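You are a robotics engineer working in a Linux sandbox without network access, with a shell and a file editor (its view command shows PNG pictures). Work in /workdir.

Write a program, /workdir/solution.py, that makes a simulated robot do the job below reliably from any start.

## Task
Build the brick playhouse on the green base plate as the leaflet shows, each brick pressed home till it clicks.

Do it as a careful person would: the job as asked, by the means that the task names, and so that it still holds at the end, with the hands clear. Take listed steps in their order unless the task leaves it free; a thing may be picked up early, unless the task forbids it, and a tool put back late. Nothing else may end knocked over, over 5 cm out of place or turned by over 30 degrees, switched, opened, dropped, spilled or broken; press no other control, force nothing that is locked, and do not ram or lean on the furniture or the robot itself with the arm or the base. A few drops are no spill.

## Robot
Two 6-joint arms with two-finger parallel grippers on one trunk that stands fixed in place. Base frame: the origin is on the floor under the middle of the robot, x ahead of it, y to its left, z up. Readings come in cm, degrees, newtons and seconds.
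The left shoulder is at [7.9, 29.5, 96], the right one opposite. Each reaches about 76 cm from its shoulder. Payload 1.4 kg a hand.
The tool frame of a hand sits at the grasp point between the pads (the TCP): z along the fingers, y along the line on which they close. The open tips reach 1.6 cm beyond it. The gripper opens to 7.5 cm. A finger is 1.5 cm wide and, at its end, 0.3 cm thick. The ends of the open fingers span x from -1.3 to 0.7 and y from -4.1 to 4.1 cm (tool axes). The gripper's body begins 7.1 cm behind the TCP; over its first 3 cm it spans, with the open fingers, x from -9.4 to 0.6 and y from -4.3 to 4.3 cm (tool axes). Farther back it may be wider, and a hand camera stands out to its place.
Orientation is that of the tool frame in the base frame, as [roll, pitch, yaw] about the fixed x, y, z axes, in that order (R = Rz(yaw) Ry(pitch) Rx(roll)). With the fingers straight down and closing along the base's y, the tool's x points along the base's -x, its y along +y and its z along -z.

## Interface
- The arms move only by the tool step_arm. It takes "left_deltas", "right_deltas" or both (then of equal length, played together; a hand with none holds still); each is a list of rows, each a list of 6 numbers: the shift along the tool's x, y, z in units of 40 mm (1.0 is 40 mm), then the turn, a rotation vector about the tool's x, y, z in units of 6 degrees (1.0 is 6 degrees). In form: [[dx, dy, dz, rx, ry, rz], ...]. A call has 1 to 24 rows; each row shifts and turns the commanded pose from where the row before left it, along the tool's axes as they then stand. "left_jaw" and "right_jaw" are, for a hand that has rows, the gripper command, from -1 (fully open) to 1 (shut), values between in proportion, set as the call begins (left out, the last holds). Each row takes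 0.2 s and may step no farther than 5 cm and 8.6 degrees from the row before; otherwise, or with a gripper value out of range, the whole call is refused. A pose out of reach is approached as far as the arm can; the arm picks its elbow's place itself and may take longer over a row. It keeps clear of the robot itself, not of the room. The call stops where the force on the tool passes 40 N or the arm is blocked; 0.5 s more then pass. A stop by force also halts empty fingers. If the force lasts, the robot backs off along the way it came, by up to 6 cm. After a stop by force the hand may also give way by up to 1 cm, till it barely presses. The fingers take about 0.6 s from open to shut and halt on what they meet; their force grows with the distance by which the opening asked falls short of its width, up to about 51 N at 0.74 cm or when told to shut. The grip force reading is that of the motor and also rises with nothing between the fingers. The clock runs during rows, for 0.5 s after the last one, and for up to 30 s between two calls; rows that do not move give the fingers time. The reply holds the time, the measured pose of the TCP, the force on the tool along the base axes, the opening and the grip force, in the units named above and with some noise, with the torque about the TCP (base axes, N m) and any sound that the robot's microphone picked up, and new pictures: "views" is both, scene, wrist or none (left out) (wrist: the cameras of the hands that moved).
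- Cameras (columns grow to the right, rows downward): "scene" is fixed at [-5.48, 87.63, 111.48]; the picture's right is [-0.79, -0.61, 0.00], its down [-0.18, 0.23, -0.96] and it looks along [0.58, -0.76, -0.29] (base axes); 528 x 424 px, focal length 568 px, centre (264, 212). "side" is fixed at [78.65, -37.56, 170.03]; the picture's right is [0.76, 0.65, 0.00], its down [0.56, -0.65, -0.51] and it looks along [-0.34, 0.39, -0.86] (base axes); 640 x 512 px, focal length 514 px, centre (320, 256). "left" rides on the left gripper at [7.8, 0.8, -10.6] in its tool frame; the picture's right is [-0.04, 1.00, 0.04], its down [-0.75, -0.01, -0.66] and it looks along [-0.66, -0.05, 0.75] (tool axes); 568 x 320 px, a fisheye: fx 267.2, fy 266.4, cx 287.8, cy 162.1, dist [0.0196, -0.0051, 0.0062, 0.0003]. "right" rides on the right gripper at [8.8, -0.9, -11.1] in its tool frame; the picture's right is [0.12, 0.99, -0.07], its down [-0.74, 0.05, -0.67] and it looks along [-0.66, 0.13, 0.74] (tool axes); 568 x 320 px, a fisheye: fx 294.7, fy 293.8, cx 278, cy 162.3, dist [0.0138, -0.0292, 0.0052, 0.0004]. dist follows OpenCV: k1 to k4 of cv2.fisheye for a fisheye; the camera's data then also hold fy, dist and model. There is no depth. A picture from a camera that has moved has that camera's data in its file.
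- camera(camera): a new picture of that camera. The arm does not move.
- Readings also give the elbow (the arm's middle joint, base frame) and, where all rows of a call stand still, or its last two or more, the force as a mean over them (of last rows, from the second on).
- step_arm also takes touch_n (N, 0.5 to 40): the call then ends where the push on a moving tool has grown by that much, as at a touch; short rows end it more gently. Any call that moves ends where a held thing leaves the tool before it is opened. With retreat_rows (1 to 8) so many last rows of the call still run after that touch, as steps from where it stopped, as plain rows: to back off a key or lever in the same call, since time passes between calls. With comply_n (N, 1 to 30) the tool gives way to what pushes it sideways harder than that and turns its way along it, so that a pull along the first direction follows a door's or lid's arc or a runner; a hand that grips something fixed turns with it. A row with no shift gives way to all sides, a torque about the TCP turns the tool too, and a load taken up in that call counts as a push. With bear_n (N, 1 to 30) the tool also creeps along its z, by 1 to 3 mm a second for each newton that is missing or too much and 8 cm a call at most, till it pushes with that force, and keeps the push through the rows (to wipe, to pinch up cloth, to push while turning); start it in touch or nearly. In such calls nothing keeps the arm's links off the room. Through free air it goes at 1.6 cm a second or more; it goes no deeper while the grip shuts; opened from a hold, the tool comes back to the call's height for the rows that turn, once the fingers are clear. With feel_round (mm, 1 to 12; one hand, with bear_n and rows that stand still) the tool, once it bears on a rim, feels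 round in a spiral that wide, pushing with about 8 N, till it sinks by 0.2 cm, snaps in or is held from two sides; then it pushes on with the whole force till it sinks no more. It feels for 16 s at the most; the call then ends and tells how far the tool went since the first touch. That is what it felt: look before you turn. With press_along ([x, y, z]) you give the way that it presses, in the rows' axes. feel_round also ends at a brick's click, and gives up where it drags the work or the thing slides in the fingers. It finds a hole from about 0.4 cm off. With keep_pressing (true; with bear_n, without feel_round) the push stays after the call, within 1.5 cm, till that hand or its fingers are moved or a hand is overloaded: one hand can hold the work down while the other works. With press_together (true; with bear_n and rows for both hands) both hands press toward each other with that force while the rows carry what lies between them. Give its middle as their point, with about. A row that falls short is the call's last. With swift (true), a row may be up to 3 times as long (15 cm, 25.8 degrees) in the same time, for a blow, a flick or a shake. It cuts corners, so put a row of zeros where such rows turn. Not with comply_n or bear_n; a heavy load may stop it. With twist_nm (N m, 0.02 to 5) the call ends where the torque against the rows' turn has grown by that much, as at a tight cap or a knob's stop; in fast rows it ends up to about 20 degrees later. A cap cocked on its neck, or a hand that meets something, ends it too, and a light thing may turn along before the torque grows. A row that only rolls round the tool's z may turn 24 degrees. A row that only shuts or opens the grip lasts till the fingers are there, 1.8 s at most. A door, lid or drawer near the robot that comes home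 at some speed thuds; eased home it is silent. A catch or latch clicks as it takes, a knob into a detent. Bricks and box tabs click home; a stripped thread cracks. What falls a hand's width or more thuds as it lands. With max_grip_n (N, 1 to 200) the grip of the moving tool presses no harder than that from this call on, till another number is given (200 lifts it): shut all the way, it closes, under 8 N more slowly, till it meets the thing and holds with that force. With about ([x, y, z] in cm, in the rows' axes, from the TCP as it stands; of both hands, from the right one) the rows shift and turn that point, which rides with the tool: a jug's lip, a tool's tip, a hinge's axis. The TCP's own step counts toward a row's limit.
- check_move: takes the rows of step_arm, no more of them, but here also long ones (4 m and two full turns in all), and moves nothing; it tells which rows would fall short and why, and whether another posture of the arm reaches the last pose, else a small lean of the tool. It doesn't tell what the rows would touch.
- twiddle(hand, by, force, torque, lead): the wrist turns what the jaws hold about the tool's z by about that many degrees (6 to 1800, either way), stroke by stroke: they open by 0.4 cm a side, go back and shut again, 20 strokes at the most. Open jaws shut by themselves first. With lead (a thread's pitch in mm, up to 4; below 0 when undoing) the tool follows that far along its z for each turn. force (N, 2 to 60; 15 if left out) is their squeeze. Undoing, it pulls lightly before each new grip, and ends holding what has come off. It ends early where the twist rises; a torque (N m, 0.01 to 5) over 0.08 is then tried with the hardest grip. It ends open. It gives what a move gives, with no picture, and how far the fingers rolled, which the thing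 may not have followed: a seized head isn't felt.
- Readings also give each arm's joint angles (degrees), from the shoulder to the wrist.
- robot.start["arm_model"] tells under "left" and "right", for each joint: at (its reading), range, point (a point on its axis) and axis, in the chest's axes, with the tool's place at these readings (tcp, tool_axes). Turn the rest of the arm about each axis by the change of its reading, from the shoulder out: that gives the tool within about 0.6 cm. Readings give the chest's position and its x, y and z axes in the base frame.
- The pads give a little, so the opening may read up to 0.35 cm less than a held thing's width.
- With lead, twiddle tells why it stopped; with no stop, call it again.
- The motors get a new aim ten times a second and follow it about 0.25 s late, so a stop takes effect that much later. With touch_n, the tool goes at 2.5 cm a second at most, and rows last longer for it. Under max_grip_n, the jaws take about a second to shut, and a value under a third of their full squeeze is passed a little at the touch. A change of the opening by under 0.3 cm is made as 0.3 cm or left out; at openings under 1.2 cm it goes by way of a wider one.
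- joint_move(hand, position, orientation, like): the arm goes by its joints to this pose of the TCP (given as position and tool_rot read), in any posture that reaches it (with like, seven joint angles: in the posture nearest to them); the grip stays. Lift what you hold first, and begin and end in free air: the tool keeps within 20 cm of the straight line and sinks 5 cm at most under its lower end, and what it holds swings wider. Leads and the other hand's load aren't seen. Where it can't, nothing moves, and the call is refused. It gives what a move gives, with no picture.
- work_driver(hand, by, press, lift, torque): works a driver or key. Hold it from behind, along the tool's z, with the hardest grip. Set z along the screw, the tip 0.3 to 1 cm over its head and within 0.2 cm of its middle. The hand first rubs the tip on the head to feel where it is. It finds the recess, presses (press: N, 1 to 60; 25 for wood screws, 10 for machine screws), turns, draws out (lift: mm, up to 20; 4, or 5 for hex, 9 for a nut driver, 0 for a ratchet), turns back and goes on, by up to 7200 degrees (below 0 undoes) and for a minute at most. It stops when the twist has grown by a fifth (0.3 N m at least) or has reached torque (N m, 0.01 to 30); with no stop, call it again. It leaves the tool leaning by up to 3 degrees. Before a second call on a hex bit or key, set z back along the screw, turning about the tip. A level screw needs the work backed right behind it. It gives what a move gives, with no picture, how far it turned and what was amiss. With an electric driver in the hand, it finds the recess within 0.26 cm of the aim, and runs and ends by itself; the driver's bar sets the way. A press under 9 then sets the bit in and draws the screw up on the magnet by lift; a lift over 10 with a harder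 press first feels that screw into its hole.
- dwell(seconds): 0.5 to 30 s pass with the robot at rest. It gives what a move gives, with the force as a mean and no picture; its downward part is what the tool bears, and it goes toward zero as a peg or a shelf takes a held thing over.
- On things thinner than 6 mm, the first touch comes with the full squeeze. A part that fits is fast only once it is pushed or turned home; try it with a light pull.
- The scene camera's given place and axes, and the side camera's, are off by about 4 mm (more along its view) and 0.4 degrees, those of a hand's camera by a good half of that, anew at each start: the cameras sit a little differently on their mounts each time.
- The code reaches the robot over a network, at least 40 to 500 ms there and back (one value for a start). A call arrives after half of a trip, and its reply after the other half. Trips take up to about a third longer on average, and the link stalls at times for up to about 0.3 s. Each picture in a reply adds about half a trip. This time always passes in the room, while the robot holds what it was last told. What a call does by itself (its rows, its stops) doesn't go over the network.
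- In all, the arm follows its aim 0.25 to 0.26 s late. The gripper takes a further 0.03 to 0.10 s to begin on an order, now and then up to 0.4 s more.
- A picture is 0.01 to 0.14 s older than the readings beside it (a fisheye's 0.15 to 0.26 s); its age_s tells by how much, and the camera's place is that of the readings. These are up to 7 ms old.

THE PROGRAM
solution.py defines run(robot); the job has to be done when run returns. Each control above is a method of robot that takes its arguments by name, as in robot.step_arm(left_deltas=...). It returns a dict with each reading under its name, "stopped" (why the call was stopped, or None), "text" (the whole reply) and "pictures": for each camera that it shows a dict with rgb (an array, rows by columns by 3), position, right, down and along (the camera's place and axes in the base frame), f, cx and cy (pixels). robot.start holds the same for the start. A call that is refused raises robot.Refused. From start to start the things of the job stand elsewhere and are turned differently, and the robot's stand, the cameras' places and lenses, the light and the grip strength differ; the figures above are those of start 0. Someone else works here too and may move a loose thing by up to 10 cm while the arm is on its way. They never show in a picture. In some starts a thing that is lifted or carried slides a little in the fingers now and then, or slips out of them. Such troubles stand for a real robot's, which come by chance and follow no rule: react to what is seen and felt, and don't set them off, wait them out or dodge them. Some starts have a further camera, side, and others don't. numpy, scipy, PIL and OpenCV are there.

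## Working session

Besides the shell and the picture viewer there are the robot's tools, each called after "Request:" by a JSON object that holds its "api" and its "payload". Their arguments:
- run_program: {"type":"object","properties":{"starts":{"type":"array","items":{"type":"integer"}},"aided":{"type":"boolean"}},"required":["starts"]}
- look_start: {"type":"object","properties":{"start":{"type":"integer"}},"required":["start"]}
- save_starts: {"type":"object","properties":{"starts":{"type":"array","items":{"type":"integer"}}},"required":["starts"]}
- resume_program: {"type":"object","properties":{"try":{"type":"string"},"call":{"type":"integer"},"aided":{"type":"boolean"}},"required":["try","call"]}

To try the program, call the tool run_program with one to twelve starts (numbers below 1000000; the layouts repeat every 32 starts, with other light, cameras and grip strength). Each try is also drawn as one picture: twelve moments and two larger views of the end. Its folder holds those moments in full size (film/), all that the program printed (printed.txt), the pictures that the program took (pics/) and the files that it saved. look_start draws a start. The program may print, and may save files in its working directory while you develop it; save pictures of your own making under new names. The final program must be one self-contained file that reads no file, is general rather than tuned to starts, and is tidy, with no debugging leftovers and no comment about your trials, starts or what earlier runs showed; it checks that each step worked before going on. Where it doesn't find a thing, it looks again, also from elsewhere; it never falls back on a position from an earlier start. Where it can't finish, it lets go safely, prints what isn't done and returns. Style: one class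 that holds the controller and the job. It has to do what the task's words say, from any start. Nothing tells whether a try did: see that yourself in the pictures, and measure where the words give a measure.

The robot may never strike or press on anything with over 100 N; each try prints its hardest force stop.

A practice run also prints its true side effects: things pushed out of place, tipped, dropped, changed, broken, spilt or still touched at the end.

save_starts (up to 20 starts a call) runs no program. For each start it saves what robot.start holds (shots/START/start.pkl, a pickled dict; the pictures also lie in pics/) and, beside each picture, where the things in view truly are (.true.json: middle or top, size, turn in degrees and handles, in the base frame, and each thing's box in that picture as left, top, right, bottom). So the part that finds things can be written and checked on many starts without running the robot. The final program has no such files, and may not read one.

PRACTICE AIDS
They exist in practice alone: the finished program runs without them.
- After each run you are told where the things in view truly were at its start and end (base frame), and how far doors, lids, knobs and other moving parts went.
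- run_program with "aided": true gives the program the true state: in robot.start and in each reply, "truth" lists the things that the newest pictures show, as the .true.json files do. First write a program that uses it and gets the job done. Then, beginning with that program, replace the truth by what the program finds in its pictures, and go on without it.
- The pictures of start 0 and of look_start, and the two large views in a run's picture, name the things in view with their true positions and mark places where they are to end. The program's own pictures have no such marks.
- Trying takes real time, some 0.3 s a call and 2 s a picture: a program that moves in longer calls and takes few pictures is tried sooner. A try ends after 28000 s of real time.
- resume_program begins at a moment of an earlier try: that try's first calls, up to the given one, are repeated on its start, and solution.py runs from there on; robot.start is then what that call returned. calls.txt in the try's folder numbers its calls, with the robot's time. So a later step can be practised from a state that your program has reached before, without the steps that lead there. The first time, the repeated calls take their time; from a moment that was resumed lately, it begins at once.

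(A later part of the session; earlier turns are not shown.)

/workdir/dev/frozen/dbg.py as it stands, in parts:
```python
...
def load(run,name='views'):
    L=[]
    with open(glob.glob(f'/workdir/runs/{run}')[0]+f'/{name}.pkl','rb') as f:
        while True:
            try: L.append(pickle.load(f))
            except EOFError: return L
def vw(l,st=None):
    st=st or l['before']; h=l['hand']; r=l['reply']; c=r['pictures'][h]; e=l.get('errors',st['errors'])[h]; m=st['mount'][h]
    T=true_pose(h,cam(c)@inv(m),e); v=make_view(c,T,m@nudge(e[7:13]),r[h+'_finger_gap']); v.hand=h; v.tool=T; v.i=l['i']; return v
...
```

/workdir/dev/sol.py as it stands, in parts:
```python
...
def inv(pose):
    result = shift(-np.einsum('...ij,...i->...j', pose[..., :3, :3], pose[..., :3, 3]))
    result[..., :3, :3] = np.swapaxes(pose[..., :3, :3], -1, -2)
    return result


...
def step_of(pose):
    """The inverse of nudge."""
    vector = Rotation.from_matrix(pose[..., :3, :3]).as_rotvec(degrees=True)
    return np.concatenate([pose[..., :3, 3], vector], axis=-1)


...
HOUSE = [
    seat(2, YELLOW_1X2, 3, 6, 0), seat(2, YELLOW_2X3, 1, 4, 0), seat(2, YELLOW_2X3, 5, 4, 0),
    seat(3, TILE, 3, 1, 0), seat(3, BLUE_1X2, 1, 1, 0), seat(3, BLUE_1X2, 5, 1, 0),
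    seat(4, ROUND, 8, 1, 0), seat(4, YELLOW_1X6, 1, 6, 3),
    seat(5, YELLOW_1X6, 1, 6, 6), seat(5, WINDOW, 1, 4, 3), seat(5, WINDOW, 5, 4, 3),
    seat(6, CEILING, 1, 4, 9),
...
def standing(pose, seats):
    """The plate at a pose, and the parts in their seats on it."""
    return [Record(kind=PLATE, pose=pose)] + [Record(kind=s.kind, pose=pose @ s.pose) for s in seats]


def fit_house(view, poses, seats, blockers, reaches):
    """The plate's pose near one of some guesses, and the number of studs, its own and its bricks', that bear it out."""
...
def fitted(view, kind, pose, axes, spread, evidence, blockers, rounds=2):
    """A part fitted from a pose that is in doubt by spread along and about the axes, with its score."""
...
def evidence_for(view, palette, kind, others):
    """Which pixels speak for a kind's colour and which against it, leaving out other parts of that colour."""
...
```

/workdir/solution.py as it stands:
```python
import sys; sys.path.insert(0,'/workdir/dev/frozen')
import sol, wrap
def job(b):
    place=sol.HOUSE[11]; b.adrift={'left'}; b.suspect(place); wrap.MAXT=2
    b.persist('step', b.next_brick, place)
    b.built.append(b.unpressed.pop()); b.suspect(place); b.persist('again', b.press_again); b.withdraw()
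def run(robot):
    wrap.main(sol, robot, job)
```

Request:
{"api": "resume_program", "payload": {"try": "042_start362", "call": 423, "aided": true}}

```text
start 362: the program ran to its end; ended at 1538 s after 235 calls; force stops 1, the hardest at 42 N; side effects: none; picture: runs/044_start362/film.png
truly, at the start (base frame, cm): green base plate middle [51.2, 3.1, 74.7], turned -97.0 degrees; yellow two-by-three brick middle [50.7, 39.9, 75.3], turned 160.0 degrees; yellow two-by-three brick middle [49.0, 32.3, 75.3], turned 94.0 degrees; yellow one-by-two brick middle [33.6, 40.6, 75.3], turned 141.0 degrees; grey two-by-two building tile middle [53.8, -35.7, 74.4], turned 49.0 degrees; blue one-by-two brick middle [44.2, 37.3, 75.3], turned -120.0 degrees; blue one-by-two brick middle [31.7, 23.8, 75.3], turned 50.0 degrees; yellow one-by-six brick middle [42.8, -26.5, 75.3], turned -67.0 degrees; red round brick middle [36.4, -36.4, 75.3], turned 107.0 degrees; yellow one-by-six brick middle [34.4, -15.6, 75.3], turned 115.0 degrees; white one-by-two window frame middle [34.4, 32.9, 76.3], turned 161.0 degrees; white one-by-two window frame middle [33.5, 16.7, 76.3], turned -124.0 degrees; white three-by-six building plate middle [43.5, 21.2, 74.7], turned 99.0 degrees; yellow two-by-three brick middle [52.7, -17.0, 75.3], turned 151.0 degrees; orange two-by-three sloped brick middle [50.7, -28.7, 75.3], turned -162.0 degrees; orange two-by-three sloped brick middle [52.5, -48.0, 74.4], turned -138.0 degrees
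truly, at the end (base frame, cm): green base plate middle [44.5, 0.4, 74.7], turned -122.0 degrees; yellow two-by-three brick middle [39.9, -2.4, 75.9], turned -32.0 degrees; yellow two-by-three brick middle [43.3, 3.0, 75.9], turned 148.0 degrees; yellow one-by-two brick middle [40.2, 1.1, 75.9], turned 58.0 degrees; grey two-by-two building tile middle [46.3, -2.7, 75.1], turned -32.0 degrees; blue one-by-two brick middle [45.3, -5.8, 76.0], turned -122.0 degrees; blue one-by-two brick middle [48.7, -0.4, 75.9], turned 58.0 degrees; yellow one-by-six brick middle [40.2, 1.1, 77.9], turned 58.0 degrees; red round brick middle [50.6, 4.1, 75.9], turned 58.0 degrees; yellow one-by-six brick middle [40.2, 1.2, 79.8], turned -122.0 degrees; white one-by-two window frame middle [44.8, 2.0, 78.9], turned 58.0 degrees; white one-by-two window frame middle [41.2, -3.3, 78.8], turned -122.0 degrees; white three-by-six building plate middle [41.5, 0.3, 81.3], turned -122.0 degrees; yellow two-by-three brick middle [52.6, -17.0, 75.3], turned 151.0 degrees; orange two-by-three sloped brick middle [50.6, -28.7, 75.3], turned -162.0 degrees; orange two-by-three sloped brick middle [52.5, -48.0, 74.4], turned -138.0 degrees
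built 11
```

```bash
cd /workdir; grep -v "held sc" runs/044_start362/log.txt | cut -c1-170 | head -90
```

```text
[423|152] === 11 white 3x6 plate t 948.4 cpu 1 min 33.4
[423|152]   put down [40.18 18.88 74.28] lean 0 tip 0
[426|152]   RENEW left [-1.07 -1.19  2.31 -0.07 -0.52  0.13] set()
[440|155]   AGAIN 10 due 2
[445|156]   AGAIN 9 due 2
[451|157]   AGAIN 8 due 2
[451|157] pick white 3x6 plate [40.18 18.88 74.6 ] lean 0 sc 0.80
[460|158]   grip left sc 0.94 slant 0 miss [ 0.13 -0.1   0.08] {'left': -0.33, 'right': 0.0}
[466|160]   seat [ 0.26 -0.12  2.6 ] aside [-0.21 -0.3 ] rot [ 0.2  0.1 -0.2] Fz 0.1
[469|161]   seat [ 0.17 -0.01  0.51] aside [-0.2  -0.17] rot [ 0.5 -0.6  0.2] Fz 5.4
[470|162]   seat [-0.2   0.06  0.4 ] aside [0.01 0.19] rot [-0.2  0.  -0.1] Fz 3.6
[471|163]   seat [ 0.11 -0.08  0.5 ] aside [-0.1  -0.15] rot [ 0.5 -0.7  0.1] Fz 4.3
[472|164]   seat [-0.3  -0.1   0.39] aside [0.21 0.2 ] rot [-0.3 -0.1  0. ] Fz 3.3
[473|165]   seat [ 0.1  -0.21  0.52] aside [-0.01 -0.21] rot [ 0.5 -0.4  0.2] Fz 4.5
[474|166]   seat [-0.23  0.    0.43] aside [0.06 0.19] rot [-0.4 -0.1 -0.1] Fz 3.0
[475|167]   seat [-0.22  0.01  0.42] aside [0.05 0.19] rot [-0.3 -0.1  0. ] Fz 4.4
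[476|168]   seat [ 0.14 -0.18  0.51] aside [-0.04 -0.23] rot [ 0.6 -0.3  0.1] Fz 5.9
[477|169]   seat [-0.14  0.11  0.42] aside [-0.07  0.17] rot [-0.2 -0.3 -0.3] Fz 3.5
[478|170]   seat [0.22 0.02 0.5 ] aside [-0.25 -0.19] rot [ 0.4 -0.8 -0. ] Fz 4.4
[479|171]   seat [0.11 0.02 0.5 ] aside [-0.18 -0.1 ] rot [ 0.2 -0.8 -0.2] Fz 3.9
[480|172]   seat [-0.28 -0.07  0.4 ] aside [0.16 0.2 ] rot [-0.6 -0.1 -0.1] Fz 5.7
[481|173]   seat [ 0.01 -0.14  0.47] aside [ 0.02 -0.1 ] rot [ 0.5 -0.8  0. ] Fz 4.5
[482|174]   seat [-0.27 -0.05  0.4 ] aside [0.15 0.2 ] rot [-0.3 -0.3  0.1] Fz 4.7
[483|175]   seat [ 0.07 -0.19  0.51] aside [ 0.01 -0.18] rot [ 0.4 -0.5  0.2] Fz 4.8
[484|176]   seat [-0.19  0.04  0.4 ] aside [0.03 0.18] rot [-0.5 -0.1 -0.2] Fz 5.1
[485|177]   seat [-0.21  0.03  0.42] aside [0.03 0.19] rot [-0.3 -0.1 -0.1] Fz 4.9
[486|178]   seat [ 0.17 -0.2   0.5 ] aside [-0.02 -0.26] rot [ 0.6 -0.4 -0. ] Fz 6.1
[487|179]   seat [-0.25  0.    0.41] aside [0.09 0.21] rot [-0.5 -0.2 -0.1] Fz 4.4
[488|180]   seat [ 0.18 -0.2   0.49] aside [-0.02 -0.27] rot [ 0.6 -0.4  0.1] Fz 3.2
[489|181]   seat [0.05 0.   0.47] aside [-0.11 -0.05] rot [ 0.3 -0.9  0.2] Fz 5.1
[490|182]   seat [0.04 0.01 0.48] aside [-0.12 -0.04] rot [ 0.3 -0.9  0. ] Fz 5.8
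[491|183]   seat [-0.22  0.03  0.41] aside [0.05 0.2 ] rot [-0.7 -0.2 -0.3] Fz 4.4
[492|184]   seat [-0.23  0.07  0.4 ] aside [0.02 0.23] rot [-0.3 -0.2 -0.1] Fz 6.3
[493|185]   seat [ 0.27 -0.26  0.45] aside [ 0.   -0.38] rot [ 0.7 -0.1 -0. ] Fz 3.4
[494|186]   seat [-0.22  0.09  0.39] aside [0.01 0.23] rot [-0.3 -0.3 -0. ] Fz 4.0
[495|187]   seat [ 0.2  -0.16  0.47] aside [-0.06 -0.27] rot [ 0.4 -0.4  0.2] Fz 5.5
[496|188]   seat [ 0.01 -0.04  0.48] aside [-0.06 -0.04] rot [ 0.1 -0.9  0.1] Fz 3.6
[497|189]   seat [-0.26 -0.01  0.39] aside [0.12 0.21] rot [-0.7 -0.2 -0.3] Fz 5.0
[498|190]   seat [-0.21  0.03  0.39] aside [0.05 0.19] rot [-0.5 -0.4 -0. ] Fz 5.9
[498|190]   engaged False [] slant 6
[500|192]   STICKS False
step: the white 3x6 plate does not go onto its studs; trying again
[501|192]   put down [40.18 18.88 74.31] lean 0 tip 0
[517|195]   AGAIN 10 due 2
[522|196]   AGAIN 9 due 2
[529|197]   AGAIN 8 due 2
[529|197] pick white 3x6 plate [40.18 18.88 74.63] lean 0 sc 0.80
[535|198]   grip left sc 0.93 slant 0 miss [-0.08  0.05  0.07] {'left': -0.27, 'right': 0.0}
[540|200]   seat [-0.01  0.01  2.33] aside [-0.16 -0.03] rot [-0.8  0.4 -0.4] Fz 1.2
[542|201]   seat [ 0.59 -0.09  0.4 ] aside [0.2  0.54] rot [-0.5  0.2  0.3] Fz 5.4
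[543|202]   seat [-0.09  0.4   0.4 ] aside [ 0.24 -0.3 ] rot [ 0.3 -0.3 -0.3] Fz 4.4
[544|203]   seat [-0.14  0.2   0.41] aside [ 0.04 -0.23] rot [ 0.4 -0.4 -0.3] Fz 3.7
[545|204]   seat [-0.14  0.2   0.41] aside [ 0.04 -0.24] rot [ 0.5 -0.3 -0.1] Fz 4.2
[546|205]   seat [-0.21  0.06  0.42] aside [-0.12 -0.22] rot [ 0.4  0.1 -0.1] Fz 4.5
[547|206]   seat [ 0.26 -0.26  0.41] aside [-0.13  0.35] rot [-1.1  0.5  0.5] Fz 5.5
[548|207]   seat [ 0.3  -0.08  0.45] aside [0.02 0.28] rot [-0.8  1.1  0. ] Fz 6.0
[549|208]   seat [0.26 0.05 0.46] aside [0.1  0.18] rot [-0.6  1.1 -0. ] Fz 3.6
[550|209]   seat [-0.28  0.1   0.4 ] aside [-0.12 -0.29] rot [ 0.8 -0.2 -0.1] Fz 5.4
[551|210]   seat [-0.21  0.11  0.39] aside [-0.07 -0.24] rot [ 0.6 -0.3 -0.1] Fz 4.6
[552|211]   seat [0.25 0.03 0.46] aside [0.06 0.18] rot [-0.6  1.3  0. ] Fz 6.5
[553|212]   seat [-0.28  0.02  0.41] aside [-0.19 -0.25] rot [ 0.8 -0.2  0. ] Fz 5.9
[554|213]   seat [-0.22  0.07  0.4 ] aside [-0.12 -0.23] rot [ 0.5 -0.1 -0.1] Fz 6.2
[555|214]   seat [ 0.32 -0.05  0.44] aside [0.05 0.29] rot [-0.6  1.   0. ] Fz 4.1
[556|215]   seat [-0.14  0.19  0.4 ] aside [ 0.03 -0.22] rot [ 0.6 -0.1 -0.2] Fz 4.9
[557|216]   seat [0.31 0.08 0.45] aside [0.15 0.21] rot [-0.5  1.   0.1] Fz 4.0
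[558|217]   seat [-0.17  0.16  0.4 ] aside [-0.02 -0.24] rot [ 0.8 -0.1 -0.4] Fz 6.0
[559|218]   seat [ 0.29 -0.03  0.44] aside [0.05 0.25] rot [-0.7  0.7  0. ] Fz 3.2
[560|219]   seat [ 0.18 -0.02  0.43] aside [0.01 0.15] rot [-0.5  1.2  0.3] Fz 4.1
[561|220]   seat [ 0.16 -0.01  0.45] aside [-0.01  0.13] rot [-0.3  1.1  0.1] Fz 4.6
[562|221]   seat [-0.33 -0.06  0.38] aside [-0.27 -0.24] rot [ 0.4 -0.3  0.1] Fz 4.1
[563|222]   seat [-0.21  0.06  0.38] aside [-0.11 -0.22] rot [ 0.4  0.  -0.2] Fz 6.0
[564|223]   seat [0.28 0.01 0.45] aside [0.06 0.22] rot [-0.6  0.9  0.1] Fz 4.6
[565|224]   seat [-0.13  0.2   0.4 ] aside [ 0.04 -0.22] rot [ 0.7 -0.  -0.2] Fz 2.8
[566|225]   seat [0.29 0.13 0.45] aside [0.18 0.16] rot [-0.3  1.1 -0.1] Fz 3.6
[567|226]   seat [-0.13  0.18  0.38] aside [ 0.04 -0.21] rot [ 0.4 -0.2 -0.3] Fz 3.5
[568|227]   seat [0.25 0.04 0.45] aside [0.08 0.18] rot [-0.3  1.   0.2] Fz 3.6
[569|228]   seat [-0.2   0.1   0.39] aside [-0.07 -0.23] rot [ 0.4 -0.  -0.1] Fz 4.5
[570|229]   seat [ 0.26 -0.15  0.43] aside [-0.07  0.29] rot [-0.8  0.6  0.2] Fz 4.7
[571|230]   seat [0.14 0.03 0.45] aside [0.   0.08] rot [-0.2  1.1 -0. ] Fz 5.2
[571|230]   engaged False [] slant 5
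[573|232]   STICKS False
step: the white 3x6 plate does not go onto its studs; trying again
[573|232]   put down [41.68 18.95 74.51] lean 0 tip 0
[587|235]   AGAIN 10 due 2
[592|236]   AGAIN 9 due 2
[598|237]   AGAIN 8 due 2
[598|237] pick white 3x6 plate [41.68 18.95 74.83] lean 0 sc 0.80
[604|238]   grip left sc 0.94 slant 11 miss [-0.09  0.02 -0.02] {'left': -0.28, 'right': 0.0}
[610|240]   seat [ 0.56 -0.3   2.44] aside [-0.15 -0.65] rot [ 0.1 -0.4 -0.1] Fz 0.8
[612|241]   seat [-0.23  0.11  0.4 ] aside [0.   0.25] rot [0.1 0.3 0.1] Fz 3.4
```

```bash
cd /workdir; dev/pv 044_start362:1,2,3 z=1 2>&1 | tail -3; cat dev/pv; cat dev/dbg.py | head -60
```

```text
#!/usr/bin/env python3
"""pv run:i,j,k ... [z=1] [raw]: pictures with the model as it was before"""
from dbg import *
ims=[]; z=[float(a[2:]) for a in sys.argv if a.startswith('z=')]; z=z[0] if z else .75; crop=[eval(a[2:]) for a in sys.argv if a.startswith('c=')]; crop=crop[0] if crop else None
for a in sys.argv[1:]:
    if ':' not in a: continue
    r,idx=a.split(':'); L=load(r)
    for i in eval('[%s]'%idx):
        l=L[i]; v=vw(l); st=L[i+1]['before'] if 'after' in sys.argv and i+1<len(L) else l['before']; P=[]
        if 'raw' not in sys.argv and l['plate'] is not None:
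            P=standing(l['plate'],HOUSE[:st['built']])*('house' in sys.argv)+fat(st['loose'])+([Record(kind=BY[st['held']['kind']],pose=v.tool@st['held']['pose'])] if st['held'] else [])
        ims.append(tag(draw(v,P,z,crop=crop,mask=False),f"{r.split('start')[1]}:{i} c{l['call']} {l['hand'][0]} st{l['studs']}"))
sheet(ims,min(len(ims),max(1,1300//ims[0].shape[1])))
import sys,pickle,glob,json,time; sys.path.insert(0,'/workdir/dev')
from sol import *
import sol
np.set_printoptions(precision=2, suppress=True, linewidth=190)
NAMES={'green base plate':PLATE,'yellow two-by-three brick':YELLOW_2X3,'yellow one-by-two brick':YELLOW_1X2,'grey two-by-two building tile':TILE,'blue one-by-two brick':BLUE_1X2,'yellow one-by-six brick':YELLOW_1X6,'red round brick':ROUND,'white one-by-two window frame':WINDOW,'white three-by-six building plate':CEILING,'orange two-by-three sloped brick':SLOPE}
def rd(r,h):
    T=shift(r[h+'_position']); T[:3,:3]=Rotation.from_euler('xyz',r[h+'_tool_rot'],degrees=True).as_matrix(); return T
def cam(c):
    T=shift(c['position']); T[:3,:3]=np.array([c['right'],c['down'],c['along']]).T; return T
def tpart(t):
    k=NAMES[t['name']]
    return Record(kind=k,pose=shift(*t['centre'][:2],t['foot_top_z'][0])@turn(Z,t['yaw']+(90 if k is YELLOW_2X3 else 0)),t=t)
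def draw(view,parts,z=3,blockers=(),crop=None,label=True,mask=True):
    im=cv2.resize(view.lens['rgb'][...,::-1],None,fx=z,fy=z,interpolation=cv2.INTER_CUBIC)
    if mask:
        m=cv2.resize(view.open.view(np.uint8),None,fx=z,fy=z,interpolation=cv2.INTER_NEAREST)
        cv2.drawContours(im,cv2.findContours(m,cv2.RETR_LIST,cv2.CHAIN_APPROX_SIMPLE)[0],-1,(255,128,0),1)
    for p in parts:
        P,_,o,S=visible_features(view,p,[q for q in (*parts,*blockers) if q is not p])
        for u in project(view,np.vstack([P,S])): cv2.circle(im,tuple(np.rint(((u+.5)*z-.5)*8).astype(int)),6 if z>1.6 else 2,(255,0,255),-1,cv2.LINE_AA,3)
        if label and len(P):
            u=project(view,P); cv2.putText(im,p.kind.name.split()[1][:4]+(' %d'%(100*p.score) if hasattr(p,'score') else ''),(int(u[:,0].min()*z),int(u[:,1].max()*z+11)),0,.4,(0,255,0),1)
    if crop is not None:
        x,y,w,h=[int(c*z) for c in crop]; im=cv2.copyMakeBorder(im,h,h,w,w,0); im=im[y+h:y+2*h,x+w:x+2*w]
        if im.shape[:2]!=(h,w): im=np.zeros((h,w,3),'u1')
    return np.ascontiguousarray(im)
def sheet(ims,cols,name='a'):
    ims=list(ims)
    while len(ims)%cols: ims.append(ims[0]*0)
    cv2.imwrite(f'/workdir/v/{name}.png',np.vstack([np.hstack(ims[i:i+cols]) for i in range(0,len(ims),cols)]))
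def tag(im,s): return cv2.putText(im,str(s),(3,14),0,.45,(255,255,0),1)
def load(run,name='views'):
    L=[]
    with open(glob.glob(f'/workdir/runs/{run}')[0]+f'/{name}.pkl','rb') as f:
        while True:
            try: L.append(pickle.load(f))
            except EOFError: return L
def vw(l,st=None):
    st=st or l['before']; h=l['hand']; r=l['reply']; c=r['pictures'][h]; e=l.get('errors',st['errors'])[h]; m=st['mount'][h]
    T=true_pose(h,cam(c)@inv(m),e); v=make_view(c,T,m@nudge(e[7:13]),r[h+'_finger_gap']); v.hand=h; v.tool=T; v.i=l['i']; return v
BY={k.name:k for k in KINDS+[PLATE]}
def fat(P): return [Record(**dict(p,kind=BY[p['kind']])) for p in P]
def around(v,p,parts,z=3,w=90,**k):
    u=project(v,p); return draw(v,parts,z,crop=(u[0]-w/2,u[1]-w/2,w,w),**k)
def builder(run,call):
    import wrap
    n=run.split('start')[1]; d=glob.glob(f'/workdir/runs/{run}')[0]
    C=[c for c in load(run,'calls') if c['n']<=call]
    b=wrap.make(sol)(Record(start=pickle.load(open('/workdir/shots/0/start.pkl','rb')),n=0)); b.restore(f'{d}/state{call}.pkl'); b.reply=dict(C[-1]['reply'],pictures={}); return b
def first(run,n):
    L=[]
    with open(f'/workdir/runs/{run}/views.pkl','rb') as f:
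        for _ in range(n):
            try: L.append(pickle.load(f))
            except EOFError: break
    return L
```

```bash
cd /workdir; dev/pv 044_start362:1,2,3,4 z=1.1 house 2>&1 | tail -3; cat > /tmp/t10.py <<'EOF'
import sys; sys.path.insert(0,'/workdir/dev')
from dbg import *
L=load('044_start362')
for i in (1,2,3,4,41,42,43,44):
    l=L[i]; v=vw(l); st=l['before']; pal=st['palette'][v.hand]
    plate,studs=fit_house(v,[l['plate']],HOUSE[:11],[],[0.3]) if l['studs'] else (l['plate'],0)
    for s in (9,10):
        place=HOUSE[s]; others=standing(plate,[p for p in HOUSE[:11] if p is not place])[1:]
        ev=evidence_for(v,pal,place.kind,others)
        part=fitted(v,place.kind,plate@place.pose,np.eye(4),(0.3,0.3,0.3,3,3,3),ev,others)
        print(i,l['call'],studs,s,part and (round(part.score,2),(inv(plate)@part.pose-place.pose)[:3]@(0,0,3.84,1),step_of(inv(plate@place.pose)@part.pose)))
EOF
python /tmp/t10.py
```

```text
1 433 0 9 None
1 433 0 10 None
2 435 53 9 (np.float64(0.85), array([0.09, 0.  , 0.11]), array([ 0.07, -0.02,  0.11, -0.37,  0.22, -0.08]))
2 435 53 10 (np.float64(0.27), array([-0.27,  0.07, -0.02]), array([-0.01, -0.01, -0.01, -0.86, -4.08, -8.89]))
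3 440 49 9 (np.float64(0.88), array([ 0.08, -0.01,  0.07]), array([ 0.05, -0.02,  0.07, -0.17,  0.33,  0.09]))
3 440 49 10 (np.float64(0.34), array([-0.09, -0.56, -0.  ]), array([-0.09, -0.13,  0.02,  6.5 , -0.02, -0.84]))
4 445 27 9 (np.float64(0.91), array([ 0.05, -0.01,  0.06]), array([ 0.04, -0.02,  0.06, -0.22,  0.07, -0.12]))
4 445 27 10 (np.float64(0.39), array([-0.06, -0.36,  0.01]), array([-0.05, -0.28,  0.01,  1.16, -0.14,  0.79]))
41 509 0 9 None
41 509 0 10 None
42 511 53 9 (np.float64(0.84), array([ 0.06, -0.01,  0.06]), array([ 0.04, -0.04,  0.06, -0.46,  0.25,  0.09]))
42 511 53 10 (np.float64(0.24), array([ 0.29, -0.09, -0.32]), array([ 0.23,  0.16, -0.31,  3.72,  1.29, -7.82]))
43 517 51 9 (np.float64(0.86), array([ 0.06, -0.01,  0.06]), array([ 0.04, -0.03,  0.06, -0.25,  0.37,  0.02]))
43 517 51 10 (np.float64(0.25), array([-0.12, -0.2 , -0.04]), array([-0.16, -0.18, -0.04,  0.37,  0.61, -1.24]))
44 522 27 9 (np.float64(0.91), array([ 0.05, -0.01,  0.05]), array([ 0.03, -0.03,  0.05, -0.38,  0.27, -0.  ]))
44 522 27 10 (np.float64(0.38), array([-0.07, -0.38, -0.11]), array([-0.08, -0.17, -0.1 ,  3.07,  0.15, -2.67]))
```

View /workdir/v/a.png

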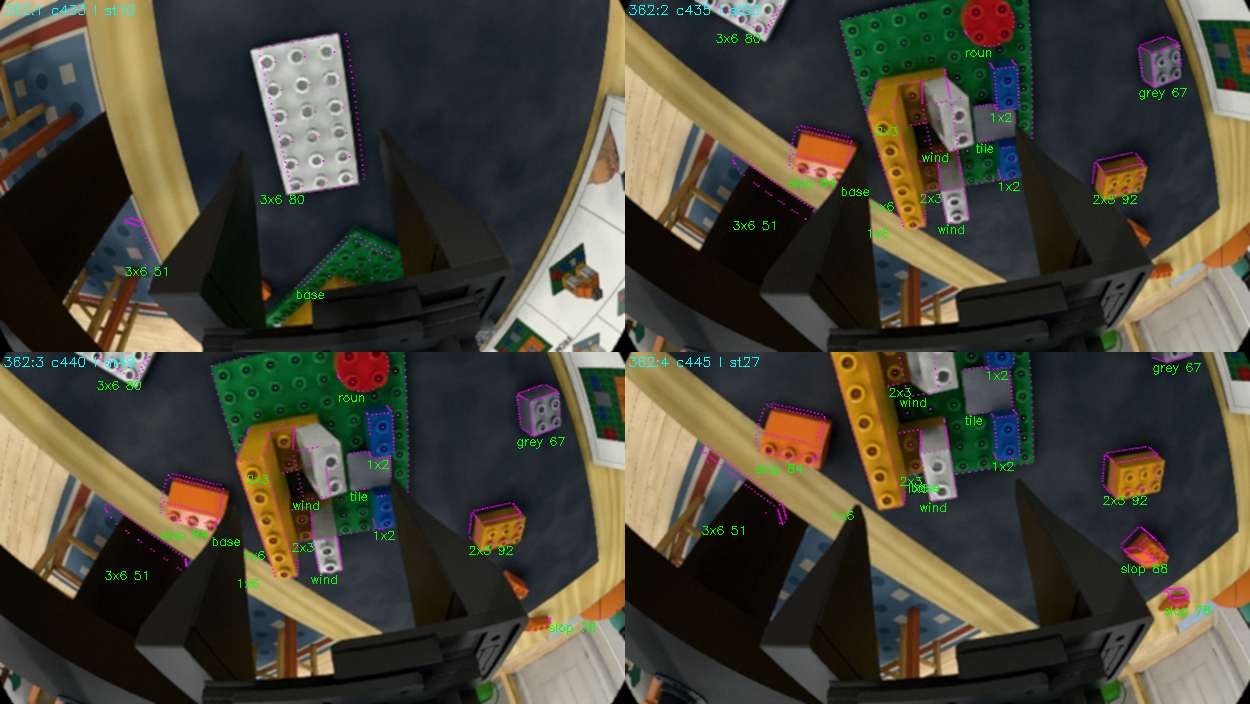

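```bash
cd /workdir; cp dev/sol.py solution.py; cp dev/sol.py dev/sol_045.py; python -c "import ast;ast.parse(open('solution.py').read())"; df -h /workdir | tail -1
```

```text
/dev/vda        252G   23G   59G  28% /
```

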